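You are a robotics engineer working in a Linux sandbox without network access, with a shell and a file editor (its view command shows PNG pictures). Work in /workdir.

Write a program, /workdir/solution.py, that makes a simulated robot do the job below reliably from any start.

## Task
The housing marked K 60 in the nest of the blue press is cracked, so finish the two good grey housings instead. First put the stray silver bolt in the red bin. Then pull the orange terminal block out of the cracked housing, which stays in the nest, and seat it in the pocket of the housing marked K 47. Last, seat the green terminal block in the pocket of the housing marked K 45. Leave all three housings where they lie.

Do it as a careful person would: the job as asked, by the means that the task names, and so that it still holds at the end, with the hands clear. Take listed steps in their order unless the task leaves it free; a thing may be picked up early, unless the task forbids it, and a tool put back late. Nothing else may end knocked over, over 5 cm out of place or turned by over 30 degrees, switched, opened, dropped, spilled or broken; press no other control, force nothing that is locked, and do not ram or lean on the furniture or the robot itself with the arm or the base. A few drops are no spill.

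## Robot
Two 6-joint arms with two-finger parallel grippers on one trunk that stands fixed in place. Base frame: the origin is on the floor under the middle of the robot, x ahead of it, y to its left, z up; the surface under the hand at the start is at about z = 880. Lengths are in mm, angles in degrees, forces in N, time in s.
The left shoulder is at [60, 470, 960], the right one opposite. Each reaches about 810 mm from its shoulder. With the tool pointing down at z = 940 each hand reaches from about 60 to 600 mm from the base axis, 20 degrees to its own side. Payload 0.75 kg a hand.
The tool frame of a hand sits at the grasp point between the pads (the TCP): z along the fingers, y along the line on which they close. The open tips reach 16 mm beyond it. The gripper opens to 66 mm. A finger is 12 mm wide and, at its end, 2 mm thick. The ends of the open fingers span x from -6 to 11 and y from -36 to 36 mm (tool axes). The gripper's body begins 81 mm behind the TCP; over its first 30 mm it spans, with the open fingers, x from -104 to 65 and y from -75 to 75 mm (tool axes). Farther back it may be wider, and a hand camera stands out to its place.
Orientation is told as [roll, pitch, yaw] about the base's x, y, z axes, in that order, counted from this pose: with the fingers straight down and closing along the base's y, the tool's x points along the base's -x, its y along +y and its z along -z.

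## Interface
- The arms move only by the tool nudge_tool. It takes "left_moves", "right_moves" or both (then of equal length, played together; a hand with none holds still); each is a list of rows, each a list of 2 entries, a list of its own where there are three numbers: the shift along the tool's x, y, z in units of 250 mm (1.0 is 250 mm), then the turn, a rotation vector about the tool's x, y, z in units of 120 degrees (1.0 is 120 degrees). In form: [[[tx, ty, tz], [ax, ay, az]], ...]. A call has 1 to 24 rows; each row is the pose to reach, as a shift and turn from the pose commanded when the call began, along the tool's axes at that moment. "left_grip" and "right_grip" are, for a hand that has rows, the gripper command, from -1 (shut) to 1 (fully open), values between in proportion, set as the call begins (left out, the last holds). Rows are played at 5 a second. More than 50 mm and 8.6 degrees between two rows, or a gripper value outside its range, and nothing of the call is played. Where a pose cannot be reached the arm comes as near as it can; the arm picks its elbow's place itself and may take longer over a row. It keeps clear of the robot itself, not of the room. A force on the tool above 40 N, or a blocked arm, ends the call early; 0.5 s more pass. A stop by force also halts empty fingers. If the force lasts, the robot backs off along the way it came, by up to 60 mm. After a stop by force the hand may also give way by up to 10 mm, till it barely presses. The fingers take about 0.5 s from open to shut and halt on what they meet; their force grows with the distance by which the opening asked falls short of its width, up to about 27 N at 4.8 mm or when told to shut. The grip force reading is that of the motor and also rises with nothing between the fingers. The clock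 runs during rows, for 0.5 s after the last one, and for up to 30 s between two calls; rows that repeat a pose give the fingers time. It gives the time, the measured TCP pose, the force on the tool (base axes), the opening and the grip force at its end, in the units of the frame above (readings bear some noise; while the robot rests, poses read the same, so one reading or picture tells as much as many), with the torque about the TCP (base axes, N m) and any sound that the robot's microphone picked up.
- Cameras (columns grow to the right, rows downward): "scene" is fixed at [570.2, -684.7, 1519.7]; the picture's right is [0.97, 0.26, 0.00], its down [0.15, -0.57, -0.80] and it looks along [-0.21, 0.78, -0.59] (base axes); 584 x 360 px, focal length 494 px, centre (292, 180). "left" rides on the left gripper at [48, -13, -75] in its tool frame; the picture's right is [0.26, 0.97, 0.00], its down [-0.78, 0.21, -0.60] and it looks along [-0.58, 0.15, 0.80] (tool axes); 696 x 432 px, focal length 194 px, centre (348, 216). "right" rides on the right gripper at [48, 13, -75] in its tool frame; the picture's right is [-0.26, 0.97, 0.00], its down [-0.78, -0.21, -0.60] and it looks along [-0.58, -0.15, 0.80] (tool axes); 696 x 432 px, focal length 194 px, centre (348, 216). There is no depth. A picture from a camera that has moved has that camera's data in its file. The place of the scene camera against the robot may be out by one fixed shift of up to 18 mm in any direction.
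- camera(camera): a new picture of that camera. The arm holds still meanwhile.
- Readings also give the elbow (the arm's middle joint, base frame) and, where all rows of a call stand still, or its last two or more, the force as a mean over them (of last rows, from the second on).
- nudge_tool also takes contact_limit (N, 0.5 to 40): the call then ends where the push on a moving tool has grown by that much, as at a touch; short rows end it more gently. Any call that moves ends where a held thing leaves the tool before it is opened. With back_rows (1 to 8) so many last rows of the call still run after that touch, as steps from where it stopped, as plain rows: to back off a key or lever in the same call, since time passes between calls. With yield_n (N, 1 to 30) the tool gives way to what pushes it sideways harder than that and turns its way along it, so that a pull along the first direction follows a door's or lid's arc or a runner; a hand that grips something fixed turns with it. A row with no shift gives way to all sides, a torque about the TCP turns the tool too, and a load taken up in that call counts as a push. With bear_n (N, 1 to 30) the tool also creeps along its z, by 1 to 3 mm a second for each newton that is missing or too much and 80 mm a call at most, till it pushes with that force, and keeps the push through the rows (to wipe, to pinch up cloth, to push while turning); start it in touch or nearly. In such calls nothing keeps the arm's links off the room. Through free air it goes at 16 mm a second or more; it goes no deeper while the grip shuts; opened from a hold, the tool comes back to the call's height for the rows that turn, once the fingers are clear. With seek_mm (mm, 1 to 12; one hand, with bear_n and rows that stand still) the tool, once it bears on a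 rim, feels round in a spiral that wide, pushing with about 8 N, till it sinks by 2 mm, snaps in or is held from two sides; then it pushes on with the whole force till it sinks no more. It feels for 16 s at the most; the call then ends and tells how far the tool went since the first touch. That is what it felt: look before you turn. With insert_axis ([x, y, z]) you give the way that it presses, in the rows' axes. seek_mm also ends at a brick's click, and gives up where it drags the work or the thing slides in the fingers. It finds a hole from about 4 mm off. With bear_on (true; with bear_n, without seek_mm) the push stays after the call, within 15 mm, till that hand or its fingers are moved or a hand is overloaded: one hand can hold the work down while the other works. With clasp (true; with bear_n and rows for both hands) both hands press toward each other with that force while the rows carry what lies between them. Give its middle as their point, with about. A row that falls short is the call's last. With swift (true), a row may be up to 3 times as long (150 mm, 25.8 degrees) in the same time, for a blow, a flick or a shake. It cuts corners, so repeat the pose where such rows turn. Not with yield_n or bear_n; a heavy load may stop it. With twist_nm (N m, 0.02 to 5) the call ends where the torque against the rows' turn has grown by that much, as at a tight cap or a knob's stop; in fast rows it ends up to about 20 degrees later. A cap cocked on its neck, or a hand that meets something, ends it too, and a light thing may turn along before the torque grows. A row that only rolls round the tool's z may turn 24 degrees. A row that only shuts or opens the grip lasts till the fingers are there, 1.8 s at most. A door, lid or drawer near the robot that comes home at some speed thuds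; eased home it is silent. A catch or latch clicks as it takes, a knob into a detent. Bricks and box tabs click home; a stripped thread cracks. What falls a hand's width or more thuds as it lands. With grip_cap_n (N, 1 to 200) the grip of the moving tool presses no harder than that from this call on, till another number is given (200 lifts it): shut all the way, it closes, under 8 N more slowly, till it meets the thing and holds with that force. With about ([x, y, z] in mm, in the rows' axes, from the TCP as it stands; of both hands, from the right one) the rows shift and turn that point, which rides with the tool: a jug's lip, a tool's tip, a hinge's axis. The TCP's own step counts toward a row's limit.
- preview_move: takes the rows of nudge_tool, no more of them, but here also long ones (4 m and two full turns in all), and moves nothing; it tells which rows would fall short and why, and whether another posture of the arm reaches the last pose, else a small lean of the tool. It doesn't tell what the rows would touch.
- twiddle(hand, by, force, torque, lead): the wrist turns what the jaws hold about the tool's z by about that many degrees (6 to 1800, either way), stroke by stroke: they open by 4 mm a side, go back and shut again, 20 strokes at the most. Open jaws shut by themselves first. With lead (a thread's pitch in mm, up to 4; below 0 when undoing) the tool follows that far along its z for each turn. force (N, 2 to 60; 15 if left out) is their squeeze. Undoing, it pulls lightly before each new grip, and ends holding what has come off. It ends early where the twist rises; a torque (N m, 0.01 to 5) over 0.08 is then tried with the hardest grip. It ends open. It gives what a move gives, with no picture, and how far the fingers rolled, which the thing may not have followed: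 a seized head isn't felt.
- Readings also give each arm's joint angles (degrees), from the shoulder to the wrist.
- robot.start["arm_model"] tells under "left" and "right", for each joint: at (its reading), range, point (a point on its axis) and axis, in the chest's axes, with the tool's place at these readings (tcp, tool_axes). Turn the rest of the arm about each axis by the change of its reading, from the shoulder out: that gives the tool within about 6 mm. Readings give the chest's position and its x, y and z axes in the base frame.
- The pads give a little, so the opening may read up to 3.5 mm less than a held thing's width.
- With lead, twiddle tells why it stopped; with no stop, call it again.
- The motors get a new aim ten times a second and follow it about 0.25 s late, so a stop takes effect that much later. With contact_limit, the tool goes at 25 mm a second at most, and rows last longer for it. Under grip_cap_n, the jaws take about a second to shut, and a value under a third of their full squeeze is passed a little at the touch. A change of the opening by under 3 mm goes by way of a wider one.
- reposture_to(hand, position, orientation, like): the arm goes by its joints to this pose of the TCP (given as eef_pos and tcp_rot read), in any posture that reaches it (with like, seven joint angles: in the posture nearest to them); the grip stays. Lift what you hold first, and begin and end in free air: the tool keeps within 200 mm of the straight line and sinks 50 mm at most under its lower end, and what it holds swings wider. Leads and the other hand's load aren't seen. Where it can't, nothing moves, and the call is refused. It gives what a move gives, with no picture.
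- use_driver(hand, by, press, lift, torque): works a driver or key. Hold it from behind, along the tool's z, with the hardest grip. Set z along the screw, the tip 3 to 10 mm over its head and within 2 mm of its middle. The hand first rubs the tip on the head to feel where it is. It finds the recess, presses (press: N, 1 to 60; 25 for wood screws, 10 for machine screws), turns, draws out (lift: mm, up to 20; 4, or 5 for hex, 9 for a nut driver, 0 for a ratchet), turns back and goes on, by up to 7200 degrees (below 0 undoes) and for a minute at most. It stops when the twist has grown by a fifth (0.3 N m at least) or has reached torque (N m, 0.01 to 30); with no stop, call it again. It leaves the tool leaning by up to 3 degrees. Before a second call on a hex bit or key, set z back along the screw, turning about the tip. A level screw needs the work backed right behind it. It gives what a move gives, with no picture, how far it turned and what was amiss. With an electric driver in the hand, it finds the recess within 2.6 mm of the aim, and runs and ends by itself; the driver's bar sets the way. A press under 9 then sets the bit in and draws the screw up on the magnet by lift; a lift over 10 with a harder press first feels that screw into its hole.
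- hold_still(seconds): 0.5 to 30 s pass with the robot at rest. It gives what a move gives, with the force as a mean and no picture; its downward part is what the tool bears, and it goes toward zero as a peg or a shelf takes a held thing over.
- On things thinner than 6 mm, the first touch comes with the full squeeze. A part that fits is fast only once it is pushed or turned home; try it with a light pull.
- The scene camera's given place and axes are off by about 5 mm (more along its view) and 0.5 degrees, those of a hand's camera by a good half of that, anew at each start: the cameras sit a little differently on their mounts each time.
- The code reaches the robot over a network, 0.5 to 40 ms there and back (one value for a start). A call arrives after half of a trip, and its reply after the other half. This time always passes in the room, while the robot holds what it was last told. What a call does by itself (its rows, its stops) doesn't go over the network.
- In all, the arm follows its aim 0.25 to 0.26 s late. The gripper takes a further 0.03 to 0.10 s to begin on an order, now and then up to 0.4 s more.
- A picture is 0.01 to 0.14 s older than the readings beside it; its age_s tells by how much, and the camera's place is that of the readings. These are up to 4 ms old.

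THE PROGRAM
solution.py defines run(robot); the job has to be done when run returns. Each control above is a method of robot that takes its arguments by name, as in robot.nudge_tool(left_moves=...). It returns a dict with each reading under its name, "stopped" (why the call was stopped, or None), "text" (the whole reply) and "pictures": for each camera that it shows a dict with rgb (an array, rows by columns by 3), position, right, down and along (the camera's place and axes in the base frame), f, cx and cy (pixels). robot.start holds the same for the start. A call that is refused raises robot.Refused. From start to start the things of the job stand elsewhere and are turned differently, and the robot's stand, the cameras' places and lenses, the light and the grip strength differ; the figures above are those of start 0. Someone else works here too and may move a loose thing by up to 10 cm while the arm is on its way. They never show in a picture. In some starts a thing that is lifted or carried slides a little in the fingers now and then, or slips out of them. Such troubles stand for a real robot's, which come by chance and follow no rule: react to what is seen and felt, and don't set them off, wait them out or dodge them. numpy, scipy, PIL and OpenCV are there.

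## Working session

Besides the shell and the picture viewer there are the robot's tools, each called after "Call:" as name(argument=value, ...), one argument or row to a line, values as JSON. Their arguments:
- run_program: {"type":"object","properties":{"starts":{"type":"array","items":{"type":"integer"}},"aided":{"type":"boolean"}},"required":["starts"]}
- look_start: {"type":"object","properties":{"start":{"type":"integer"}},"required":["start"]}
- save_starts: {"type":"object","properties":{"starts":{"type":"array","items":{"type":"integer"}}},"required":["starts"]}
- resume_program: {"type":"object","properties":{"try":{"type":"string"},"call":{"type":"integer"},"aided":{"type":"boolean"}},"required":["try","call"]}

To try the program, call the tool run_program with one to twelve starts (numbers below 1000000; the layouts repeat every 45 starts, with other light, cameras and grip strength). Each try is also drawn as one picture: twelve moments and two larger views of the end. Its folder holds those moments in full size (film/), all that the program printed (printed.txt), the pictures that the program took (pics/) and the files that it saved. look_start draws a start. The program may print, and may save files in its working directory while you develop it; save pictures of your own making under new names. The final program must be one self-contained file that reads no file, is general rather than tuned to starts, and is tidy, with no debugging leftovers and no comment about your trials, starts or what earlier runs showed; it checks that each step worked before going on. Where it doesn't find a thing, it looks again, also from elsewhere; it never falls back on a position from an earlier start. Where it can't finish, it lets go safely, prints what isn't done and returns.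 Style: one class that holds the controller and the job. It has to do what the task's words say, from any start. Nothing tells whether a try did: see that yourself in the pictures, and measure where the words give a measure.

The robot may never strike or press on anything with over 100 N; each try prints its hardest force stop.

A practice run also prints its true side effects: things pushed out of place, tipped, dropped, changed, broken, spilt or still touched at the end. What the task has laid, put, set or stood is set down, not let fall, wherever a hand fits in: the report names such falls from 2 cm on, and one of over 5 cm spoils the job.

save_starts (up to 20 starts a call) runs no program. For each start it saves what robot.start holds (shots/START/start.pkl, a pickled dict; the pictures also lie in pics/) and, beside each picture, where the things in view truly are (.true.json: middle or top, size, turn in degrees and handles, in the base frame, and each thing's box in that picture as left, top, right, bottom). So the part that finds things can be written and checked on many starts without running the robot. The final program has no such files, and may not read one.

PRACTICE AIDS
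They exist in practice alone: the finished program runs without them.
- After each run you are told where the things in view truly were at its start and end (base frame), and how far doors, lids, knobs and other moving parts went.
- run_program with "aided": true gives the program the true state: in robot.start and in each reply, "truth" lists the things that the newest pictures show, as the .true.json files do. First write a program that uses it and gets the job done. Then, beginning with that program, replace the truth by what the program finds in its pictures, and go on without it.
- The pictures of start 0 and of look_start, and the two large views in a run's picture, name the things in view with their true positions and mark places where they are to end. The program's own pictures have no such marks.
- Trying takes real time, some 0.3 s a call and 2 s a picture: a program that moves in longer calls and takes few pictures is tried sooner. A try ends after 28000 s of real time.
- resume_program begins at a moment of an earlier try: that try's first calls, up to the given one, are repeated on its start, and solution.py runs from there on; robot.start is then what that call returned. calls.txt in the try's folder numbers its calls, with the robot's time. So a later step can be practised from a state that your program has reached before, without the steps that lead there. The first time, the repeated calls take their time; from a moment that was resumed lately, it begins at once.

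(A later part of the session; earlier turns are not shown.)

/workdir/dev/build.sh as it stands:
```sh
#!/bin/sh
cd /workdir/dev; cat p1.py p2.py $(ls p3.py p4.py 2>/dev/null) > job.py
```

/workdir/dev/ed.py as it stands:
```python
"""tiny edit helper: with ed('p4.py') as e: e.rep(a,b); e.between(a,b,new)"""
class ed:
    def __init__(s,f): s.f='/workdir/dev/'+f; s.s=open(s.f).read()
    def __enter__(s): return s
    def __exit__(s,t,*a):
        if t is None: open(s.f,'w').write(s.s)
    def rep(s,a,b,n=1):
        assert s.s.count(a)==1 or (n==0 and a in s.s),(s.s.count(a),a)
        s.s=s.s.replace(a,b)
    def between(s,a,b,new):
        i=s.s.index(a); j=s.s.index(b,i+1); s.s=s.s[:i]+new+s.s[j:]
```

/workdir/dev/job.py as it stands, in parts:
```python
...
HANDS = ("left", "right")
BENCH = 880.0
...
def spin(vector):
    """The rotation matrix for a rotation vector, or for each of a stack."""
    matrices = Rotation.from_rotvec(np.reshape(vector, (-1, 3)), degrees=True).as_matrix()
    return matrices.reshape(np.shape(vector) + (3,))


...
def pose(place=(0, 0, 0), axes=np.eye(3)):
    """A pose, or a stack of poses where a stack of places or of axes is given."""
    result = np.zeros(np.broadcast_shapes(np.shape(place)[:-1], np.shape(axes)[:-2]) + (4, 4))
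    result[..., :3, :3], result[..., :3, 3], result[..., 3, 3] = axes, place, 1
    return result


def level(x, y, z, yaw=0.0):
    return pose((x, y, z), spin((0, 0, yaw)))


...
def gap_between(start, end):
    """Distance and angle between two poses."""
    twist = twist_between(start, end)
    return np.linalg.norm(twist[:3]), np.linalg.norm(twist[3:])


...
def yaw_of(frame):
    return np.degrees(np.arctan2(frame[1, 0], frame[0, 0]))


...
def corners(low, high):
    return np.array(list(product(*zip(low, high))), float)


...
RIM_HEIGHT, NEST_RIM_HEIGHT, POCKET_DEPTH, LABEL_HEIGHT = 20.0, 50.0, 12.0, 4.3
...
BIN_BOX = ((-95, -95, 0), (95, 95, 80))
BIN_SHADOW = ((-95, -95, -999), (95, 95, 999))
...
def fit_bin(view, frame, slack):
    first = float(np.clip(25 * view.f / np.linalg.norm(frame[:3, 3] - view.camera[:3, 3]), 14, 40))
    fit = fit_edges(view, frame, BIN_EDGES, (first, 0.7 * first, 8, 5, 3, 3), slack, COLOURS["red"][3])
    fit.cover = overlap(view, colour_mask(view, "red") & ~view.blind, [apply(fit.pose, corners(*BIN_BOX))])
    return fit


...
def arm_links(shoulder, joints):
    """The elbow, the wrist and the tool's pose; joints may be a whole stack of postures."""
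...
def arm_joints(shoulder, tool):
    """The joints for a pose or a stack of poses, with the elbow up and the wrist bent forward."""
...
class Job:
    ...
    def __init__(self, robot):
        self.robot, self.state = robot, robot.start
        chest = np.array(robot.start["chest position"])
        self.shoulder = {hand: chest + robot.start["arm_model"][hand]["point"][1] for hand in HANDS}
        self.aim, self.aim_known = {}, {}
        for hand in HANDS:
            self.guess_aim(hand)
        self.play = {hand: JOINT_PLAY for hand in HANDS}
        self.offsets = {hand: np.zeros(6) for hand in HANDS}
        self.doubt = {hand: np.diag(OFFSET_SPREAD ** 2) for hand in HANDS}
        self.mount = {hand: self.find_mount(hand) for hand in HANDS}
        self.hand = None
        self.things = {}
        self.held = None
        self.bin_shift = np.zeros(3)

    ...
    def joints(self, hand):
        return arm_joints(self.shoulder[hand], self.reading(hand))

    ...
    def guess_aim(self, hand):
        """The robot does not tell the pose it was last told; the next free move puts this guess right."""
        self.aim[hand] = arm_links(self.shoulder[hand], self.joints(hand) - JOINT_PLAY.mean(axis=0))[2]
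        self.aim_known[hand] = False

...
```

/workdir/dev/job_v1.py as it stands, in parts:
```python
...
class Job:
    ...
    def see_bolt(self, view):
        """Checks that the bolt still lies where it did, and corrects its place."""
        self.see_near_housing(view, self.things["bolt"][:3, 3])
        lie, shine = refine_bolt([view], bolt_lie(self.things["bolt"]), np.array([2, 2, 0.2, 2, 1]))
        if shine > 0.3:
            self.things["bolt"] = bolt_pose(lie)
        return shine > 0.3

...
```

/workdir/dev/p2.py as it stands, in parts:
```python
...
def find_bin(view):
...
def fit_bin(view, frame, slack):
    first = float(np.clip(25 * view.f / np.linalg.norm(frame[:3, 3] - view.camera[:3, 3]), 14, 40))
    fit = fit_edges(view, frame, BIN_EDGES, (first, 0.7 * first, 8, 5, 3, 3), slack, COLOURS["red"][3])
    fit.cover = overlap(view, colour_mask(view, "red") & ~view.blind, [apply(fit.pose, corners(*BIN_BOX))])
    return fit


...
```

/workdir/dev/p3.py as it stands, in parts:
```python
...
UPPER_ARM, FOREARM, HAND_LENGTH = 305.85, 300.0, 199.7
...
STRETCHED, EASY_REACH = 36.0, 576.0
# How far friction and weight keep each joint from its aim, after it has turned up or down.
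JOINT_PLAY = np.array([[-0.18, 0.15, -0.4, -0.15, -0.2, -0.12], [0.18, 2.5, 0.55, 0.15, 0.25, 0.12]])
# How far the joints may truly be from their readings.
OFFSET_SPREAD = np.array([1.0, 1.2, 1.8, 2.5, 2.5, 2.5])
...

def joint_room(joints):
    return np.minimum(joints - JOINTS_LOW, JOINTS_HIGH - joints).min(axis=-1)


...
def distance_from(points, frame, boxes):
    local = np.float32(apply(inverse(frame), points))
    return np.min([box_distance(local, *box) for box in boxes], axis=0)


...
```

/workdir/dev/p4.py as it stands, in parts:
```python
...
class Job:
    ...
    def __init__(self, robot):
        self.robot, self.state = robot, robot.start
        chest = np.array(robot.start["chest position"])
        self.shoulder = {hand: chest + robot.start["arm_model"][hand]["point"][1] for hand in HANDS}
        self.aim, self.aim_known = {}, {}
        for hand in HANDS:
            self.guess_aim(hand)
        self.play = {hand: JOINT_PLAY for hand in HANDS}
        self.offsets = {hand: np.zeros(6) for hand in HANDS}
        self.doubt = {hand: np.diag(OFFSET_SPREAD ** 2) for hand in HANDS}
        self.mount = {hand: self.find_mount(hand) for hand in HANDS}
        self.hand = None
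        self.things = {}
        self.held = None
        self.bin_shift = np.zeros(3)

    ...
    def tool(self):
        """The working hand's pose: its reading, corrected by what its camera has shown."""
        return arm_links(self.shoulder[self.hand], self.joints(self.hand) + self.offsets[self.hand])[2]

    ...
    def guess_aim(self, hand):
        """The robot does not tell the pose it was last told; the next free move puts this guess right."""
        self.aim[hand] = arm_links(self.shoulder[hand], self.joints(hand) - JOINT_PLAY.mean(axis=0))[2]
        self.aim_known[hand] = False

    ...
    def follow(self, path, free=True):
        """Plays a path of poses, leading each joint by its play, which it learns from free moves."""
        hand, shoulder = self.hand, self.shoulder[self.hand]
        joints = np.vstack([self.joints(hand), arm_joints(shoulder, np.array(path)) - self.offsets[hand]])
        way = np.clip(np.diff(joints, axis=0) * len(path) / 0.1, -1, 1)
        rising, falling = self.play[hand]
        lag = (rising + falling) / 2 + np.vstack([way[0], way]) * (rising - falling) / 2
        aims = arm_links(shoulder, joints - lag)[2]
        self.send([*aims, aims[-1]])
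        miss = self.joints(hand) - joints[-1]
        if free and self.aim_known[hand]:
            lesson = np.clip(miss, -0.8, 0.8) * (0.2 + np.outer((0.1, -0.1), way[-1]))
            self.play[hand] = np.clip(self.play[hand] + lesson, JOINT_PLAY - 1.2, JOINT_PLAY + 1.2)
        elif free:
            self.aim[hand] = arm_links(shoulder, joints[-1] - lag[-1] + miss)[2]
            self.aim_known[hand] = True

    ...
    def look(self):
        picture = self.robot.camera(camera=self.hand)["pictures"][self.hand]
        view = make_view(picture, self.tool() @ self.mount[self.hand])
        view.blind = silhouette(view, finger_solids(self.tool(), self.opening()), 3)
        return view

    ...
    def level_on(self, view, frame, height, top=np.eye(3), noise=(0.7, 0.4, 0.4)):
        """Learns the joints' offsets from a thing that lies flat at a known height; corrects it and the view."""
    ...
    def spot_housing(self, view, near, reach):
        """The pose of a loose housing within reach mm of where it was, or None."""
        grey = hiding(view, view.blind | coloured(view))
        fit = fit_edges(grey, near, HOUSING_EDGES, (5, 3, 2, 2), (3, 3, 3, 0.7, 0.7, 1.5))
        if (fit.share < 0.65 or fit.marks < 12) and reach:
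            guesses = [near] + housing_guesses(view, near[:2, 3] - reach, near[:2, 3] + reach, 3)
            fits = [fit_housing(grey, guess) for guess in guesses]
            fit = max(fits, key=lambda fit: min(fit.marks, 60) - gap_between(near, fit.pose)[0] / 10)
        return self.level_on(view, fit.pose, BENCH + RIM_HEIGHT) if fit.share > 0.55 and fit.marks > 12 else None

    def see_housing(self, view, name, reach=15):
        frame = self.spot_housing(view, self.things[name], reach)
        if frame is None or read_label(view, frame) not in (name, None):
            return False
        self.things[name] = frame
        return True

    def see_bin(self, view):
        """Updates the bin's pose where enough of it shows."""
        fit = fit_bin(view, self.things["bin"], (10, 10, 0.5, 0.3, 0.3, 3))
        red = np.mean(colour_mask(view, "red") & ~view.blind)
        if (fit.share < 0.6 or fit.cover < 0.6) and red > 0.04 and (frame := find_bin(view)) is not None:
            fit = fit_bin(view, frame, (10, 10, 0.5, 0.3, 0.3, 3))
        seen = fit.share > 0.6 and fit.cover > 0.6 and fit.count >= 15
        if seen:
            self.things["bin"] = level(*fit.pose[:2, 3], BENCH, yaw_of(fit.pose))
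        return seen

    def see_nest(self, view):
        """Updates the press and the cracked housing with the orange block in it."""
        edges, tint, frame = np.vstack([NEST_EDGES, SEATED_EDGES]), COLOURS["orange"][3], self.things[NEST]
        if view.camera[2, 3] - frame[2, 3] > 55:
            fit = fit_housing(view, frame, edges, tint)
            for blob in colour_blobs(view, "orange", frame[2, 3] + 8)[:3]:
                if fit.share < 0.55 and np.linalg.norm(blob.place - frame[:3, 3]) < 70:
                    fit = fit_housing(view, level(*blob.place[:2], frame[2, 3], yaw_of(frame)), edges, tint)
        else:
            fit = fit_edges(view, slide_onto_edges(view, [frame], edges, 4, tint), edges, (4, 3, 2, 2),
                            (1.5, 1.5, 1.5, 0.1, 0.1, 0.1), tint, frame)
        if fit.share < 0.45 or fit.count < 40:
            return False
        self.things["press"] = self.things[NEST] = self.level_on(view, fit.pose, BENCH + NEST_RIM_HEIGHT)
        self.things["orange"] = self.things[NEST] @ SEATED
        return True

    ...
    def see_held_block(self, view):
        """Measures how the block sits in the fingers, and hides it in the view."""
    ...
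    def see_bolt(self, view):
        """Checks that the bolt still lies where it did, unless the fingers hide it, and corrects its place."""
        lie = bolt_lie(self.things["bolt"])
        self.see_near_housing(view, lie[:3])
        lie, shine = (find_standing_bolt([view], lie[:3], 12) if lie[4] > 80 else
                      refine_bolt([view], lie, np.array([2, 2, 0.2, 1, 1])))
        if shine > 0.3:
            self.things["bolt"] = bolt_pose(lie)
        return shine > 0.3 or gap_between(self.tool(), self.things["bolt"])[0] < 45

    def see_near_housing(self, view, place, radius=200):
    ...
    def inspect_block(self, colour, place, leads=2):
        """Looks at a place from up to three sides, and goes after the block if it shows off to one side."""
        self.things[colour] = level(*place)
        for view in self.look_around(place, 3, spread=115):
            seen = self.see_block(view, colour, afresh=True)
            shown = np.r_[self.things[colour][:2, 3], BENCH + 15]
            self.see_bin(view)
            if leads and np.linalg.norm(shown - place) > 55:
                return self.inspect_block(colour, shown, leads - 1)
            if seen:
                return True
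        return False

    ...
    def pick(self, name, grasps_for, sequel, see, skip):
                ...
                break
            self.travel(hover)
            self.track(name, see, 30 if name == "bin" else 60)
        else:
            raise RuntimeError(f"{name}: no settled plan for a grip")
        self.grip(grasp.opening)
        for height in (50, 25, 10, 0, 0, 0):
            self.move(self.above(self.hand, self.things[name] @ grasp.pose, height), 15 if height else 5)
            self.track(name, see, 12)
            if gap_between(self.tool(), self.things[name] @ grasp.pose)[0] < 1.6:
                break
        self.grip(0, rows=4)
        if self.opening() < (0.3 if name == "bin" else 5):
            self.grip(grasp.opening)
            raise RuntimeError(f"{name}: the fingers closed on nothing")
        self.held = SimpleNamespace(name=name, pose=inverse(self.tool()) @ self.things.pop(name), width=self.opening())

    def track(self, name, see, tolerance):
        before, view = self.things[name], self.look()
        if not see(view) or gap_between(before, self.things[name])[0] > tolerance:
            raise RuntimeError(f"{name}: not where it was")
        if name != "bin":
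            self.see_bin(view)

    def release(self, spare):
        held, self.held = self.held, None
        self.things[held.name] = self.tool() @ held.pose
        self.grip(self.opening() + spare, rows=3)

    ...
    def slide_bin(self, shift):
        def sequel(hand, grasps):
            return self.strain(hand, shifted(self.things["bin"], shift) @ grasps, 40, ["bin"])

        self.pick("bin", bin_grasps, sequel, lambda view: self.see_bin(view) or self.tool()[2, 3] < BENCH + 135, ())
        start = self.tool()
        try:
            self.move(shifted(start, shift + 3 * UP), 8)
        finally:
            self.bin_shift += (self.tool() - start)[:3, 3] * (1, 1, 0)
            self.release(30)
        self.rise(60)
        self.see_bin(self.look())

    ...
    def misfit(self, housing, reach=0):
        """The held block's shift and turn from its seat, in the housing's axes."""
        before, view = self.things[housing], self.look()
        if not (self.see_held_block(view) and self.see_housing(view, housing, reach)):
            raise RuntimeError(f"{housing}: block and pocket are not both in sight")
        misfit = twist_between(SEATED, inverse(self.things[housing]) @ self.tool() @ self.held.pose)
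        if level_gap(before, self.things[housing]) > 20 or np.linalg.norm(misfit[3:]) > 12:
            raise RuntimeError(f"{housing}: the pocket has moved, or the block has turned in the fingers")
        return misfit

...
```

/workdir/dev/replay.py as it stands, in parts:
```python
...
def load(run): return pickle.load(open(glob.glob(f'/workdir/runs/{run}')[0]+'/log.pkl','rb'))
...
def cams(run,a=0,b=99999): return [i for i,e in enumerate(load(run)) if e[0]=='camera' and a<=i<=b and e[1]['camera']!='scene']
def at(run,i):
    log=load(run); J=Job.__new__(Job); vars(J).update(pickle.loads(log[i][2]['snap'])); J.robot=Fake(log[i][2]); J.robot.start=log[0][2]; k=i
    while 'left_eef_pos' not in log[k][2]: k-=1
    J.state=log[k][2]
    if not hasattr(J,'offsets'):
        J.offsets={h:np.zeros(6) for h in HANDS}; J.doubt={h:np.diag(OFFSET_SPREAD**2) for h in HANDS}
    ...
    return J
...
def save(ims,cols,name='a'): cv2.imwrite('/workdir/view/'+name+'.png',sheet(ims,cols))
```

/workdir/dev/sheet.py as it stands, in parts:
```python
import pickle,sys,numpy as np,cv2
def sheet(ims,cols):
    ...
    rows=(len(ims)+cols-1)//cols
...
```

View /workdir/view/a.png

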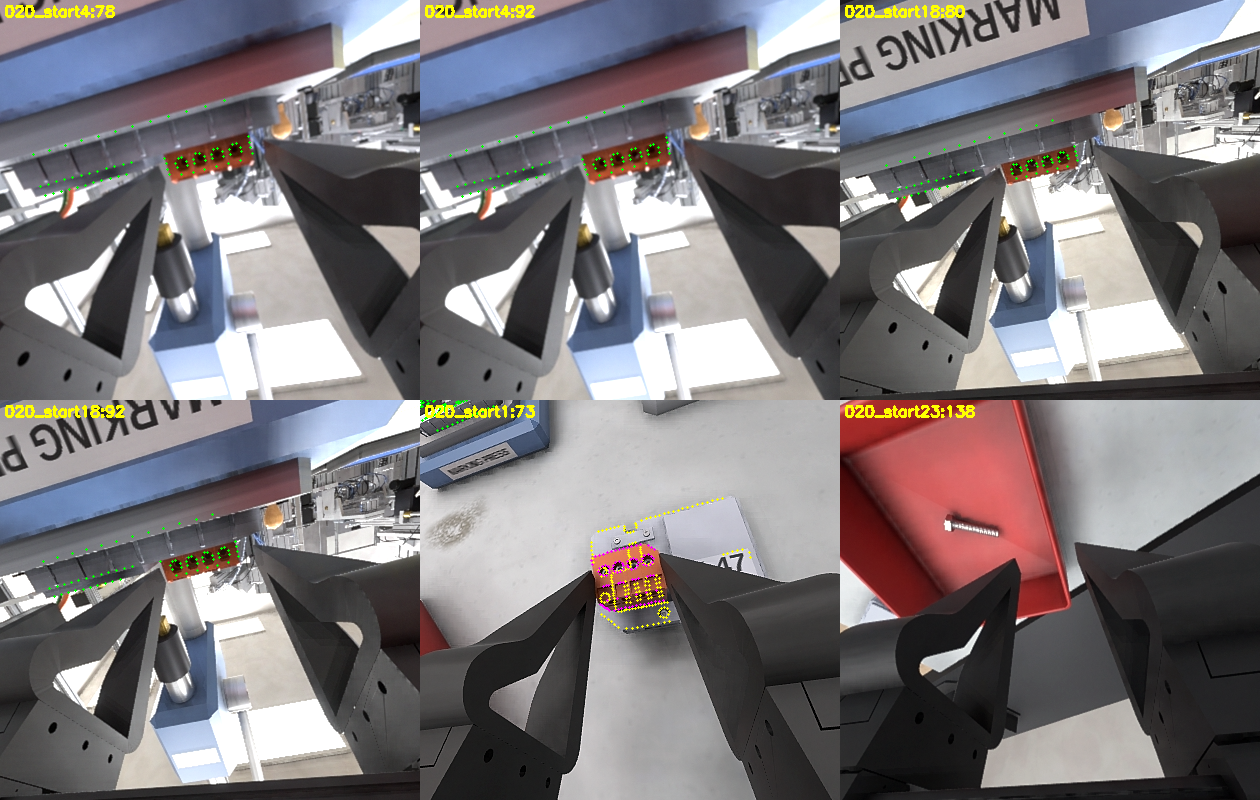

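```bash
cd /workdir/dev; cat plot.py | head -20; cat > t22.py <<'EOF'
from replay import *
D={}
for run in '019_start0 019_start12 019_start9 020_start21 020_start4 020_start23 020_start1 020_start28 020_start18'.split():
    log=load(run); J=at(run,cams(run)[0]); aim={}
    for h in HANDS:
        J.state=log[0][2]; J.guess_aim(h); D[run,h]=[]
    ok={h:False for h in HANDS}
    for i,(n,kw,o) in enumerate(log[1:],1):
        if n=='camera':
            S=pickle.loads(o['snap']); J.aim=S['aim']; ok=S['aim_known']; continue
        for h in HANDS:
            if h+'_moves' in kw:
                rows=np.array([J.aim[h]@pose(np.array(m[0])*250,spin(np.array(m[1])*120)) for m in kw[h+'_moves']]); J.aim[h]=rows[-1]
                q0=J.joints(h); J.state=o; q=J.joints(h); A=arm_joints(J.shoulder[h],rows)
                if ok[h] and not o['stopped'] and len(A)>2: D[run,h].append(np.r_[q,q-A[-1],A[-1]-A[-3],q-q0])
pickle.dump(D,open('lag.pkl','wb'))
ims=[]
for run in sorted({k[0] for k in D}):
    im=np.full((260,420,3),255,np.uint8)
    for y in range(-2,6): cv2.line(im,(0,190-y*35),(420,190-y*35),(200,200,200) if y else (0,0,0),1)
    for h in HANDS:
        for d in D[run,h]:
            el,wr,t=arm_links(np.zeros(3),d[:6]); r=np.linalg.norm((wr+0.3*(t[:3,3]-wr))[:2])
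            if abs(d[13])>0.15: cv2.circle(im,(int((r-150)*0.8),int(190-d[7]*35)),3,(0,0,255) if d[13]>0 else (255,0,0),1 if h=='left' else -1)
    cv2.putText(im,run,(4,16),0,0.5,(0,0,0),1); cv2.line(im,(419,0),(419,260),(0,0,0)); ims.append(im)
save(ims,3)
EOF
python3 t22.py
```

```text
import numpy as np,cv2
def plot(series,w=900,h=200,title=''):
    im=np.full((h,w,3),255,np.uint8); X=np.concatenate([s[0] for s in series]); Y=np.concatenate([s[1] for s in series])
    fx=lambda x:(40+(np.array(x)-X.min())/np.ptp(X)*(w-50)); fy=lambda y:(h-15-(np.array(y)-Y.min())/(np.ptp(Y)+1e-9)*(h-30))
    st=10**np.floor(np.log10(np.ptp(Y)+1e-9)); st=st/2 if np.ptp(Y)/st<4 else st
    for y in np.arange(np.ceil(Y.min()/st)*st,Y.max(),st):
        cv2.line(im,(40,int(fy(y))),(w,int(fy(y))),(225,225,225)); cv2.putText(im,'%.3g'%y,(0,int(fy(y))+4),0,.4,(0,0,0))
    for s,c in zip(series,[(200,0,0),(0,0,220),(0,150,0),(0,0,0),(200,0,200),(0,150,200)]):
        P=np.stack([fx(s[0]),fy(s[1])],1).astype(np.int32); cv2.polylines(im,[P],False,c,1,cv2.LINE_AA)
        for p in P: cv2.circle(im,tuple(p),1,c,-1)
    cv2.putText(im,title+' x %.1f..%.1f'%(X.min(),X.max()),(50,12),0,.45,(0,0,0)); return im
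```

View /workdir/view/a.png

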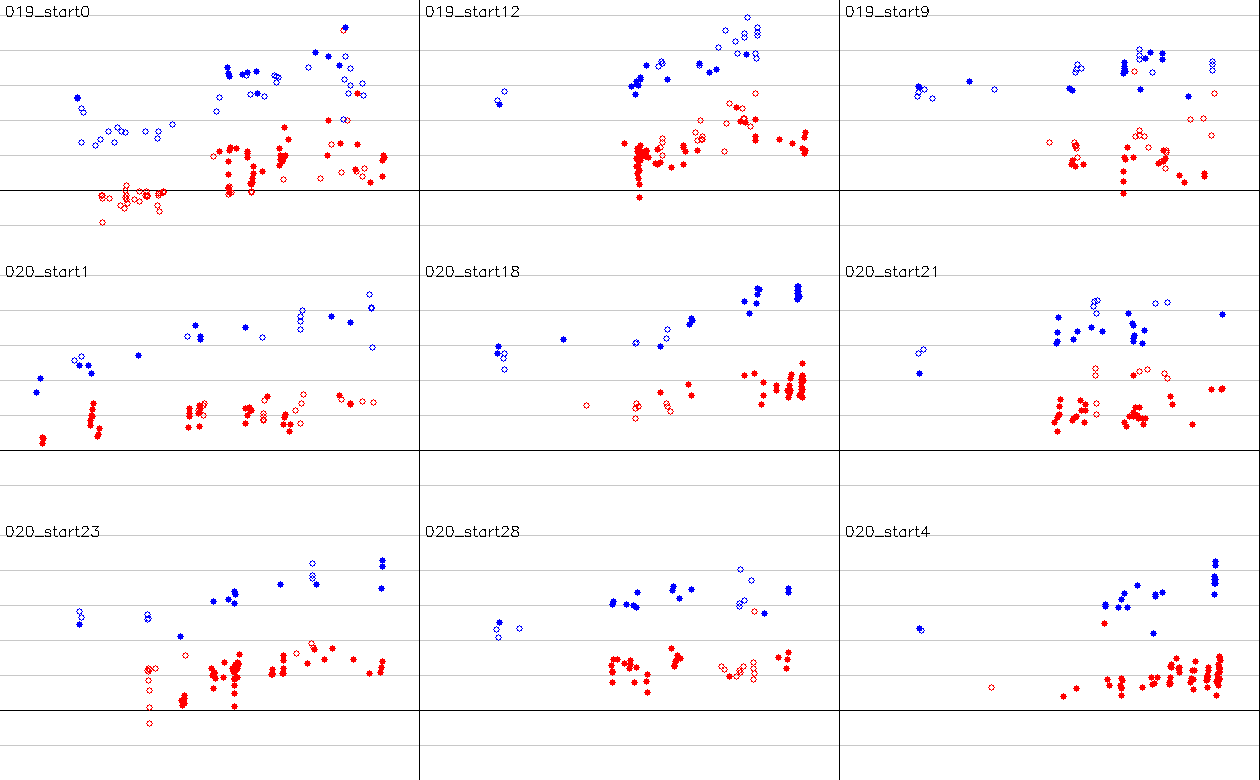

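```bash
cd /workdir/dev; cat > t23.py <<'EOF'
from replay import *
D=pickle.load(open('lag.pkl','rb'))
A=np.array([np.r_[d,k] for k,L in enumerate(D.values()) for d in L])
el,wr,t=arm_links(np.zeros(3),A[:,:6]); r=(np.linalg.norm(wr[:,:2],axis=1)-250)/100
for j in range(6):
    for s in (1,-1):
        m=(s*A[:,12+j]>0.1)&(s*A[:,18+j]>0.5)
        X=np.c_[np.ones(m.sum()),r[m]]; y=A[m,6+j]; w=np.ones(len(y))
        for _ in range(5): c=np.linalg.lstsq(X*w[:,None],y*w,rcond=None)[0]; e=y-X@c; w=1/np.sqrt(1+(e/0.3)**2)
        k=A[m,-1]; e2=e-np.array([np.median(e[k==x]) for x in k])
        print(j,s,m.sum(),c,'mad %.2f within %.2f'%(1.48*np.median(np.abs(e)),1.48*np.median(np.abs(e2))))
EOF
python3 t23.py; cd ..; dev/sm 020_start23 | head -20; grep "see_bin" runs/020_start23/trace.txt | sed 's/  */ /g' | awk '$1>78 && $1<145' | cut -c1-70
```

```text
0 1 153 [-0.37 -0.  ] mad 0.34 within 0.16
0 -1 177 [ 0.29 -0.08] mad 0.37 within 0.13
1 1 357 [0.59 0.25] mad 0.46 within 0.21
1 -1 195 [2.43 0.45] mad 0.36 within 0.21
2 1 409 [-0.37 -0.06] mad 0.44 within 0.30
2 -1 259 [ 0.62 -0.13] mad 0.60 within 0.39
3 1 172 [-0.42  0.41] mad 0.52 within 0.33
3 -1 198 [-0.06  0.4 ] mad 0.62 within 0.41
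4 1 245 [-0.14  0.03] mad 0.30 within 0.27
4 -1 461 [ 0.45 -0.03] mad 0.36 within 0.33
5 1 280 [-0.17 -0.16] mad 0.43 within 0.34
5 -1 244 [ 0.13 -0.13] mad 0.52 within 0.29
 1 TRUE bolt [ 424 -160 899 -118 64]
 1 TRUE terminal block [482 142 893 49 0]
 1 TRUE switch housing [ 430 -231 892 -90 0]
 18 > pick bolt (bolt) t=41
 44 TRUE bolt [ 448 -31 892 -139 60]
 44 > pull_orange t=74
 47 > pick orange (orange,K 60) t=79
 47 > slide_bin [-77.9 45. 0. ] t=79
 47 > pick bin () t=79
 63 TRUE bolt [ 373 14 892 -140 60]
 63 TRUE red reject bin [ 378 16 920 -114 0]
 80 > set_down [ 60. -470. 960.1] t=114
 89 TRUE terminal block [ 324 -151 893 -104 0]
 89 > pick orange (orange) t=133
107 > insert K 47 t=149
136 TRUE terminal block [ 419 -208 901 -89 0]
136 > slide_bin [ 76.4 -44.5 0. ] t=172
136 > pick bin () t=172
138 XX pick bin: not where it was
138 > slide_bin [ 76.4 -44.5 0. ] t=175
 89 see_bin True <373 22 880.0 y67 t0> [0.69 64 0]
 91 see_bin True <372 21 880.0 y67 t0> [0.72 64 0]
 94 see_bin True <374 22 880.0 y67 t0> [0.83 53 0]
 96 see_bin True <373 22 880.0 y67 t0> [0.87 55 0]
100 see_bin True <373 22 880.0 y67 t0> [0.68 17 0]
104 see_bin True <373 22 880.0 y66 t0> [0.61 17 0]
141 see_bin True <373 22 880.0 y67 t0> [0.84 89 0]
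143 see_bin True <373 21 880.0 y67 t0> [0.83 62 0]
```

```bash
cd /workdir/dev; python3 - <<'EOF'
from ed import ed
with ed('p3.py') as e:
    e.between('# How far friction and weight','# How far the joints may','''# How far friction keeps each joint from its aim after it has turned up or down, and what the
# arm's weight adds to that at the shoulder for each mm of reach.
JOINT_PLAY = np.array([[-0.2, -0.68, -0.45, -0.15, -0.2, -0.12], [0.2, 0.68, 0.5, 0.15, 0.3, 0.12]])
SHOULDER_SAG = np.array([0.0025, 0.0045])
''')
    e.rep('''def joint_room(''','''def joint_lag(joints, play, way):
    """How far joints rest from their aims; way is 1 for those that turned up last, -1 for down."""
    lean, bend = np.radians([joints[..., 1:2], joints[..., 2:3]])
    reach = (UPPER_ARM * np.sin(lean) + FOREARM * np.sin(lean + bend)) * np.eye(6)[1]
    rising, falling = (friction + sag * reach for friction, sag in zip(play, SHOULDER_SAG))
    return (rising + falling) / 2 + way * (rising - falling) / 2


def joint_room(''')
with ed('p4.py') as e:
    e.rep('''        self.aim, self.aim_known = {}, {}
        for hand in HANDS:
            self.guess_aim(hand)
        self.play = {hand: JOINT_PLAY for hand in HANDS}
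''','''        self.play = {hand: JOINT_PLAY for hand in HANDS}
        self.aim, self.aim_known = {}, {}
        for hand in HANDS:
            self.guess_aim(hand)
''')
    e.rep('''        self.aim[hand] = arm_links(self.shoulder[hand], self.joints(hand) - JOINT_PLAY.mean(axis=0))[2]
''','''        joints = self.joints(hand)
        self.aim[hand] = arm_links(self.shoulder[hand], joints - joint_lag(joints, self.play[hand], 0))[2]
''')
    e.rep('''        rising, falling = self.play[hand]
        lag = (rising + falling) / 2 + np.vstack([way[0], way]) * (rising - falling) / 2
''','''        lag = joint_lag(joints, self.play[hand], np.vstack([way[0], way]))
''')
    e.rep('JOINT_PLAY - 1.2, JOINT_PLAY + 1.2','JOINT_PLAY - 1.8, JOINT_PLAY + 1.8')
    e.rep('if fit.share < 0.45 or fit.count < 40:','if fit.share < 0.45 or fit.count < 25:')
    e.between('    def track(','    def release(','''    def track(self, name, see, tolerance, close=False):
        """Looks for a thing again on the way to it; from close by it need not show clearly."""
        before, view = self.things[name], self.look()
        seen = see(view)
        if not (seen or close) or gap_between(before, self.things[name])[0] > tolerance:
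            raise RuntimeError(f"{name}: not where it was")
        if not seen:
            self.things[name] = before
        if name != "bin":
            self.see_bin(view)

''')
    e.rep('self.track(name, see, 12)','self.track(name, see, 12, close=height < 30 or name == "bin")')
    e.rep('lambda view: self.see_bin(view) or self.tool()[2, 3] < BENCH + 135','self.see_bin')
    e.rep('''        return shine > 0.3 or gap_between(self.tool(), self.things["bolt"])[0] < 45
''','''        return shine > 0.3
''')
    e.rep("where it did, unless the fingers hide it, and","where it did, and")
    e.rep('''        if not (self.see_held_block(view) and self.see_housing(view, housing, reach)):
            raise RuntimeError(f"{housing}: block and pocket are not both in sight")
''','''        seen = [self.see_held_block(view), self.see_housing(view, housing, reach)]
        if not (all(seen) if reach else any(seen)):
            raise RuntimeError(f"{housing}: block and pocket are not both in sight")
''')
    e.rep('''        return self.level_on(view, fit.pose, BENCH + RIM_HEIGHT) if fit.share > 0.55 and fit.marks > 12 else None
''','''        in_place = fit.count > 30 and gap_between(near, fit.pose)[0] < 2.5
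        seen = fit.share > 0.55 and (fit.marks > 12 or in_place)
        return self.level_on(view, fit.pose, BENCH + RIM_HEIGHT) if seen else None
''')
EOF
sh build.sh; cat > t24.py <<'EOF'
from replay import *
for run in '019_start0 019_start12 020_start21 020_start4 020_start23 020_start18'.split():
    out=[]
    for i in cams(run):
        J=at(run,i)
        if 'bin' not in J.things or abs(distance_from(J.tool()[:3,3],J.things['bin'],[BIN_SHADOW]))>25 or not 1025<J.tool()[2,3]<1050: continue
        v=J.look(); f=fit_bin(v,J.things['bin'],(10,10,.5,.3,.3,3))
        out.append('%d: %.2f %.2f %d d%.0f'%(i,f.share,f.cover,f.count,gap_between(f.pose,J.things['bin'])[0]))
    print(run,' | '.join(out[:8]))
EOF
python3 t24.py
```

```text
019_start0 20: 0.54 0.89 36 d17 | 67: 0.85 0.98 53 d10 | 187: 0.28 0.93 29 d26 | 189: 0.56 0.98 70 d2 | 205: 0.41 0.94 46 d3 | 314: 0.86 0.98 102 d4
019_start12 49: 0.88 0.98 58 d4 | 225: 0.88 0.97 44 d10
020_start21 50: 0.72 0.98 97 d7 | 125: 0.74 0.97 103 d2
020_start4 49: 0.68 0.96 56 d6 | 171: 0.85 0.98 50 d3
020_start23 49: 0.93 0.98 54 d6 | 138: 0.43 0.96 50 d1
020_start18 51: 0.98 0.98 58 d7 | 169: 0.94 0.98 51 d9
```

```bash
cd /workdir/dev; python3 - <<'EOF'
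from ed import ed
with ed('p4.py') as e:
    e.between('        if (fit.share < 0.6 or fit.cover < 0.6) and red','    def see_nest(','''        if not fit.sure and red > 0.04 and (frame := find_bin(view)) is not None:
            fit = fit_bin(view, frame, (10, 10, 0.5, 0.3, 0.3, 3))
        if fit.sure:
            self.things["bin"] = level(*fit.pose[:2, 3], BENCH, yaw_of(fit.pose))
        return fit.sure

''')
with ed('p2.py') as e:
    e.rep('''corners(*BIN_BOX))])
    return fit''','''corners(*BIN_BOX))])
    fit.sure = fit.count >= 15 and fit.cover > max(0.6, 1.25 - fit.share)
    return fit''')
EOF
sh build.sh; python3 -c "import tracer"
```

```text
(no output)
```

Call:
run_program(
  starts=[4,18,0,6,26,11,15],
  aided=true,
)

```text
start 4: the program ran to its end; ended at 283 s after 205 calls; force stops 0; side effects: none; picture: runs/021_start4/film.png
truly, at the start (base frame, mm): bolt middle [424.0, -160.0, 899.0], turned -118.0 degrees; red reject bin middle [450.0, 2.0, 920.0], turned 90.0 degrees; terminal block middle [658.0, -28.0, 931.0], turned -90.0 degrees; K 47 pocket top [418.0, -209.0, 888.0], turned -90.0 degrees; terminal block middle [588.0, 98.0, 893.0], turned -173.0 degrees; K 45 pocket top [282.0, 237.0, 888.0], turned -63.0 degrees; switch housing middle [303.0, 223.0, 892.0], turned -63.0 degrees; switch housing middle [430.0, -231.0, 892.0], turned -90.0 degrees; press ram middle [684.0, -77.0, 1074.0], slid to -0.0 (shut -1.0, open 52.0); press lever middle [679.0, -32.0, 1196.0], turned to -0.0 degrees (shut 0.0, open 70.0)
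truly, at the end (base frame, mm): bolt middle [471.0, 11.0, 892.0], turned -119.0 degrees; red reject bin middle [452.0, 3.0, 920.0], turned 89.0 degrees; terminal block middle [418.0, -208.0, 901.0], turned -90.0 degrees; K 47 pocket top [419.0, -209.0, 888.0], turned -90.0 degrees; terminal block middle [285.0, 238.0, 901.0], turned -64.0 degrees; K 45 pocket top [284.0, 237.0, 888.0], turned -64.0 degrees; test fixture clamp middle [638.0, -513.0, 1064.0], turned to 0.0 degrees (shut 90.0, open 0.0); switch housing middle [305.0, 223.0, 892.0], turned -64.0 degrees; switch housing middle [431.0, -231.0, 892.0], turned -90.0 degrees; test fixture tilting table middle [693.0, -487.0, 1010.0], turned to 0.0 degrees (shut 0.0, open 65.0)
truly, parts that move: press ram slides from -1 (shut) to 52 (open) mm: -0 at the start, -0 to -0 on the way, -0 at the end; press lever turns from 0 (shut) to 70 (open) degrees: -0 at the start, -0 to -0 on the way, -0 at the end; test fixture clamp turns from 90 (shut) to 0 (open) degrees: 0 at the start, 0 to 0 on the way, 0 at the end; test fixture tilting table turns from 0 (shut) to 65 (open) degrees: 0 at the start, 0 to 0 on the way, 0 at the end; marking die slides from 0 (shut) to 11 (open) mm: -0 at the start, -0 to -0 on the way, -0 at the end; test fixture clamp spindle slides from 0 (shut) to 8 (open) mm: 0 at the start, 0 to 0 on the way, 0 at the end
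Setback: green: not where it was
The job is done.

start 18: the program ran to its end; ended at 263 s after 189 calls; force stops 0; side effects: none; picture: runs/021_start18/film.png
truly, at the start (base frame, mm): bolt middle [424.0, -160.0, 899.0], turned -118.0 degrees; red reject bin middle [436.0, 79.0, 920.0], turned 18.0 degrees; terminal block middle [658.0, -28.0, 931.0], turned -90.0 degrees; K 47 pocket top [418.0, -209.0, 888.0], turned -90.0 degrees; terminal block middle [624.0, 118.0, 893.0], turned 61.0 degrees; K 45 pocket top [386.0, 303.0, 888.0], turned -145.0 degrees; switch housing middle [375.0, 281.0, 892.0], turned -145.0 degrees; switch housing middle [430.0, -231.0, 892.0], turned -90.0 degrees; press lever middle [679.0, -32.0, 1196.0], turned to -0.0 degrees (shut 0.0, open 70.0); press ram middle [684.0, -77.0, 1074.0], slid to -0.0 (shut -1.0, open 52.0)
truly, at the end (base frame, mm): bolt middle [471.0, 50.0, 892.0], turned 21.0 degrees; red reject bin middle [439.0, 80.0, 920.0], turned 19.0 degrees; terminal block middle [421.0, -207.0, 901.0], turned -90.0 degrees; K 47 pocket top [421.0, -208.0, 888.0], turned -90.0 degrees; terminal block middle [385.0, 304.0, 901.0], turned -146.0 degrees; K 45 pocket top [386.0, 304.0, 888.0], turned -145.0 degrees; switch housing middle [375.0, 281.0, 892.0], turned -145.0 degrees; test fixture clamp middle [638.0, -513.0, 1064.0], turned to 0.0 degrees (shut 90.0, open 0.0); switch housing middle [433.0, -230.0, 892.0], turned -90.0 degrees; test fixture tilting table middle [693.0, -487.0, 1010.0], turned to 0.0 degrees (shut 0.0, open 65.0)
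truly, parts that move: press lever turns from 0 (shut) to 70 (open) degrees: -0 at the start, -0 to -0 on the way, -0 at the end; press ram slides from -1 (shut) to 52 (open) mm: -0 at the start, -0 to -0 on the way, -0 at the end; test fixture clamp turns from 90 (shut) to 0 (open) degrees: 0 at the start, 0 to 0 on the way, 0 at the end; test fixture tilting table turns from 0 (shut) to 65 (open) degrees: 0 at the start, 0 to 0 on the way, 0 at the end; marking die slides from 0 (shut) to 11 (open) mm: -0 at the start, -0 to -0 on the way, -0 at the end
The job is done.

start 0: the program ran to its end; ended at 707 s after 411 calls; force stops 0; side effects: reject bin was pushed out of place; picture: runs/021_start0/film.png
truly, at the start (base frame, mm): bolt middle [411.0, -170.0, 888.0], turned -155.0 degrees; red reject bin middle [468.0, -52.0, 920.0], turned -94.0 degrees; terminal block middle [658.0, -28.0, 931.0], turned -90.0 degrees; K 47 pocket top [418.0, -209.0, 888.0], turned -90.0 degrees; terminal block middle [621.0, 72.0, 893.0], turned -59.0 degrees; K 45 pocket top [276.0, 158.0, 888.0], turned -3.0 degrees; switch housing middle [299.0, 169.0, 892.0], turned -3.0 degrees; switch housing middle [430.0, -231.0, 892.0], turned -90.0 degrees; press lever middle [679.0, -32.0, 1196.0], turned to -0.0 degrees (shut 0.0, open 70.0); press ram middle [684.0, -77.0, 1074.0], slid to -0.0 (shut -1.0, open 52.0)
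truly, at the end (base frame, mm): bolt middle [469.0, 160.0, 890.0], turned 91.0 degrees; red reject bin middle [472.0, 148.0, 920.0], turned -95.0 degrees; terminal block middle [419.0, -210.0, 901.0], turned -90.0 degrees; K 47 pocket top [418.0, -210.0, 888.0], turned -90.0 degrees; terminal block middle [621.0, 72.0, 893.0], turned -59.0 degrees; K 45 pocket top [276.0, 158.0, 888.0], turned -3.0 degrees; test fixture clamp middle [638.0, -513.0, 1064.0], turned to 0.0 degrees (shut 90.0, open 0.0); switch housing middle [431.0, -232.0, 892.0], turned -90.0 degrees; switch housing middle [299.0, 169.0, 892.0], turned -3.0 degrees; test fixture tilting table middle [693.0, -487.0, 1010.0], turned to 0.0 degrees (shut 0.0, open 65.0)
truly, parts that move: press lever turns from 0 (shut) to 70 (open) degrees: -0 at the start, -0 to -0 on the way, -0 at the end; press ram slides from -1 (shut) to 52 (open) mm: -0 at the start, -0 to -0 on the way, -0 at the end; test fixture tilting table turns from 0 (shut) to 65 (open) degrees: 0 at the start, 0 to 0 on the way, 0 at the end; marking die slides from 0 (shut) to 11 (open) mm: -0 at the start, -0 to -0 on the way, -0 at the end; test fixture clamp spindle slides from 0 (shut) to 8 (open) mm: 0 at the start, 0 to 0 on the way, 0 at the end; test fixture clamp turns from 90 (shut) to 0 (open) degrees: 0 at the start, 0 to 0 on the way, 0 at the end
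Setback: bin: not where it was
Setback: bolt: not where it was
Setback: bolt: slipped out of the fingers
Setback: stopped in row 1 (right hand): the held thing left the tool; the commanded pose is now the measured one
Setback: green: no hand can get a grip
Setback: green: no hand can get a grip
Setback: green: no hand can get a grip
Setback: green: no hand can get a grip
Setback: green: no hand can get a grip
Setback: green: no hand can get a grip
Setback: green: no hand can get a grip
Setback: green: no hand can get a grip
Setback: green: no hand can get a grip
Setback: green: no hand can get a grip
Setback: green: no hand can get a grip
Setback: green: no hand can get a grip
Setback: green: no hand can get a grip
Setback: green: no hand can get a grip
Setback: green: no hand can get a grip
Setback: green: no hand can get a grip
Setback: green: no hand can get a grip
Setback: green: no hand can get a grip
Setback: green: no hand can get a grip
Setback: green: no hand can get a grip
Not done: seating the green block in K 45; sliding the bin back

start 6: the program ran to its end; ended at 433 s after 291 calls; force stops 0; side effects: none; picture: runs/021_start6/film.png
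truly, at the start (base frame, mm): bolt middle [402.0, -167.0, 889.0], turned -155.0 degrees; red reject bin middle [397.0, -45.0, 920.0], turned 81.0 degrees; terminal block middle [658.0, -28.0, 931.0], turned -90.0 degrees; K 47 pocket top [418.0, -209.0, 888.0], turned -90.0 degrees; terminal block middle [635.0, 207.0, 893.0], turned -159.0 degrees; K 45 pocket top [519.0, 144.0, 888.0], turned 85.0 degrees; switch housing middle [430.0, -231.0, 892.0], turned -90.0 degrees; switch housing middle [509.0, 167.0, 892.0], turned 85.0 degrees; press lever middle [679.0, -32.0, 1196.0], turned to -0.0 degrees (shut 0.0, open 70.0); press ram middle [684.0, -77.0, 1074.0], slid to -0.0 (shut -1.0, open 52.0)
truly, at the end (base frame, mm): bolt middle [437.0, -33.0, 893.0], turned -160.0 degrees; red reject bin middle [400.0, -40.0, 920.0], turned 81.0 degrees; terminal block middle [420.0, -211.0, 901.0], turned -90.0 degrees; K 47 pocket top [420.0, -212.0, 888.0], turned -90.0 degrees; terminal block middle [520.0, 141.0, 901.0], turned 86.0 degrees; K 45 pocket top [519.0, 142.0, 888.0], turned 86.0 degrees; test fixture clamp middle [638.0, -513.0, 1064.0], turned to 0.0 degrees (shut 90.0, open 0.0); test fixture clamp spindle middle [638.0, -498.0, 1044.0], slid to 0.0 (shut 0.0, open 8.0); switch housing middle [432.0, -234.0, 892.0], turned -90.0 degrees; test fixture tilting table middle [693.0, -487.0, 1010.0], turned to 0.0 degrees (shut 0.0, open 65.0); switch housing middle [508.0, 164.0, 892.0], turned 86.0 degrees
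truly, parts that move: press lever turns from 0 (shut) to 70 (open) degrees: -0 at the start, -0 to -0 on the way, -0 at the end; press ram slides from -1 (shut) to 52 (open) mm: -0 at the start, -0 to -0 on the way, -0 at the end; test fixture tilting table turns from 0 (shut) to 65 (open) degrees: 0 at the start, 0 to 0 on the way, 0 at the end; marking die slides from 0 (shut) to 11 (open) mm: -0 at the start, -0 to -0 on the way, -0 at the end; test fixture clamp spindle slides from 0 (shut) to 8 (open) mm: 0 at the start, 0 to 0 on the way, 0 at the end; test fixture clamp turns from 90 (shut) to 0 (open) degrees: 0 at the start, 0 to 0 on the way, 0 at the end
Setback: bolt: the fingers closed on nothing
Setback: orange: slipped out of the fingers
The job is done.

start 26: the program ran to its end; ended at 259 s after 204 calls; force stops 0; side effects: none; picture: runs/021_start26/film.png
truly, at the start (base frame, mm): bolt middle [425.0, -264.0, 901.0], turned -105.0 degrees; red reject bin middle [408.0, -141.0, 920.0], turned -82.0 degrees; terminal block middle [658.0, -128.0, 931.0], turned -90.0 degrees; K 47 pocket top [418.0, -309.0, 888.0], turned -90.0 degrees; terminal block middle [463.0, 164.0, 893.0], turned -179.0 degrees; K 45 pocket top [302.0, 110.0, 888.0], turned -45.0 degrees; switch housing middle [326.0, 103.0, 892.0], turned -45.0 degrees; switch housing middle [430.0, -331.0, 892.0], turned -90.0 degrees; press lever middle [679.0, -132.0, 1196.0], turned to -0.0 degrees (shut 0.0, open 70.0); press ram middle [684.0, -177.0, 1074.0], slid to -0.0 (shut -1.0, open 52.0); cracked housing middle [670.0, -150.0, 922.0], turned -90.0 degrees
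truly, at the end (base frame, mm): bolt middle [411.0, -158.0, 892.0], turned -114.0 degrees; red reject bin middle [415.0, -142.0, 920.0], turned -83.0 degrees; terminal block middle [421.0, -309.0, 901.0], turned -89.0 degrees; K 47 pocket top [420.0, -310.0, 888.0], turned -89.0 degrees; terminal block middle [303.0, 108.0, 901.0], turned -44.0 degrees; K 45 pocket top [303.0, 109.0, 888.0], turned -44.0 degrees; switch housing middle [433.0, -331.0, 892.0], turned -89.0 degrees; test fixture clamp middle [638.0, -613.0, 1064.0], turned to 0.0 degrees (shut 90.0, open 0.0); test fixture tilting table middle [693.0, -587.0, 1010.0], turned to 0.0 degrees (shut 0.0, open 65.0); switch housing middle [327.0, 102.0, 892.0], turned -44.0 degrees
truly, parts that move: press lever turns from 0 (shut) to 70 (open) degrees: -0 at the start, -0 to -0 on the way, -0 at the end; press ram slides from -1 (shut) to 52 (open) mm: -0 at the start, -0 to -0 on the way, -0 at the end; test fixture tilting table turns from 0 (shut) to 65 (open) degrees: 0 at the start, 0 to 0 on the way, 0 at the end; test fixture clamp turns from 90 (shut) to 0 (open) degrees: 0 at the start, 0 to 0 on the way, 0 at the end; marking die slides from 0 (shut) to 11 (open) mm: -0 at the start, -0 to -0 on the way, -0 at the end
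Setback: K 47: block and pocket are not both in sight
Setback: K 47: the pocket has moved, or the block has turned in the fingers
The job is done.

start 11: the program ran to its end; ended at 215 s after 150 calls; force stops 0; side effects: none; picture: runs/021_start11/film.png
truly, at the start (base frame, mm): bolt middle [424.0, -60.0, 899.0], turned -118.0 degrees; red reject bin middle [395.0, 98.0, 920.0], turned -82.0 degrees; terminal block middle [658.0, 72.0, 931.0], turned -90.0 degrees; K 47 pocket top [418.0, -109.0, 888.0], turned -90.0 degrees; terminal block middle [595.0, 161.0, 893.0], turned -38.0 degrees; K 45 pocket top [541.0, 355.0, 888.0], turned 116.0 degrees; switch housing middle [430.0, -131.0, 892.0], turned -90.0 degrees; press lever middle [679.0, 68.0, 1196.0], turned to -0.0 degrees (shut 0.0, open 70.0); press ram middle [684.0, 23.0, 1074.0], slid to -0.0 (shut -1.0, open 52.0); switch housing middle [520.0, 370.0, 892.0], turned 116.0 degrees
truly, at the end (base frame, mm): bolt middle [391.0, 111.0, 892.0], turned -109.0 degrees; red reject bin middle [395.0, 98.0, 920.0], turned -82.0 degrees; terminal block middle [422.0, -106.0, 901.0], turned -91.0 degrees; K 47 pocket top [423.0, -107.0, 888.0], turned -91.0 degrees; terminal block middle [538.0, 354.0, 901.0], turned 116.0 degrees; K 45 pocket top [537.0, 354.0, 888.0], turned 116.0 degrees; switch housing middle [517.0, 369.0, 892.0], turned 116.0 degrees; test fixture clamp middle [638.0, -413.0, 1064.0], turned to 0.0 degrees (shut 90.0, open 0.0); test fixture tilting table middle [693.0, -387.0, 1010.0], turned to 0.0 degrees (shut 0.0, open 65.0); switch housing middle [435.0, -129.0, 892.0], turned -91.0 degrees
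truly, parts that move: press lever turns from 0 (shut) to 70 (open) degrees: -0 at the start, -0 to -0 on the way, -0 at the end; press ram slides from -1 (shut) to 52 (open) mm: -0 at the start, -0 to -0 on the way, -0 at the end; test fixture clamp turns from 90 (shut) to 0 (open) degrees: 0 at the start, 0 to 0 on the way, 0 at the end; test fixture tilting table turns from 0 (shut) to 65 (open) degrees: 0 at the start, 0 to 0 on the way, 0 at the end; marking die slides from 0 (shut) to 11 (open) mm: -0 at the start, -0 to -0 on the way, -0 at the end
The job is done.

start 15: the program ran to its end; ended at 265 s after 203 calls; force stops 0; side effects: none; picture: runs/021_start15/film.png
truly, at the start (base frame, mm): bolt middle [424.0, -260.0, 899.0], turned -118.0 degrees; red reject bin middle [407.0, -115.0, 920.0], turned 30.0 degrees; terminal block middle [658.0, -128.0, 931.0], turned -90.0 degrees; K 47 pocket top [418.0, -309.0, 888.0], turned -90.0 degrees; terminal block middle [574.0, -37.0, 893.0], turned 24.0 degrees; K 45 pocket top [468.0, 165.0, 888.0], turned -20.0 degrees; switch housing middle [430.0, -331.0, 892.0], turned -90.0 degrees; press ram middle [684.0, -177.0, 1074.0], slid to -0.0 (shut -1.0, open 52.0); press lever middle [679.0, -132.0, 1196.0], turned to -0.0 degrees (shut 0.0, open 70.0); switch housing middle [493.0, 169.0, 892.0], turned -20.0 degrees
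truly, at the end (base frame, mm): bolt middle [405.0, -119.0, 892.0], turned -115.0 degrees; red reject bin middle [402.0, -117.0, 920.0], turned 29.0 degrees; terminal block middle [419.0, -312.0, 901.0], turned -89.0 degrees; K 47 pocket top [420.0, -313.0, 888.0], turned -90.0 degrees; terminal block middle [471.0, 164.0, 901.0], turned -20.0 degrees; K 45 pocket top [471.0, 164.0, 888.0], turned -20.0 degrees; switch housing middle [432.0, -335.0, 892.0], turned -90.0 degrees; test fixture clamp middle [638.0, -613.0, 1064.0], turned to 0.0 degrees (shut 90.0, open 0.0); test fixture tilting table middle [693.0, -587.0, 1010.0], turned to 0.0 degrees (shut 0.0, open 65.0); switch housing middle [495.0, 167.0, 892.0], turned -20.0 degrees
truly, parts that move: press ram slides from -1 (shut) to 52 (open) mm: -0 at the start, -0 to -0 on the way, -0 at the end; press lever turns from 0 (shut) to 70 (open) degrees: -0 at the start, -0 to -0 on the way, -0 at the end; test fixture clamp turns from 90 (shut) to 0 (open) degrees: 0 at the start, 0 to 0 on the way, 0 at the end; test fixture tilting table turns from 0 (shut) to 65 (open) degrees: 0 at the start, 0 to 0 on the way, 0 at the end; marking die slides from 0 (shut) to 11 (open) mm: -0 at the start, -0 to -0 on the way, -0 at the end
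The job is done.
```

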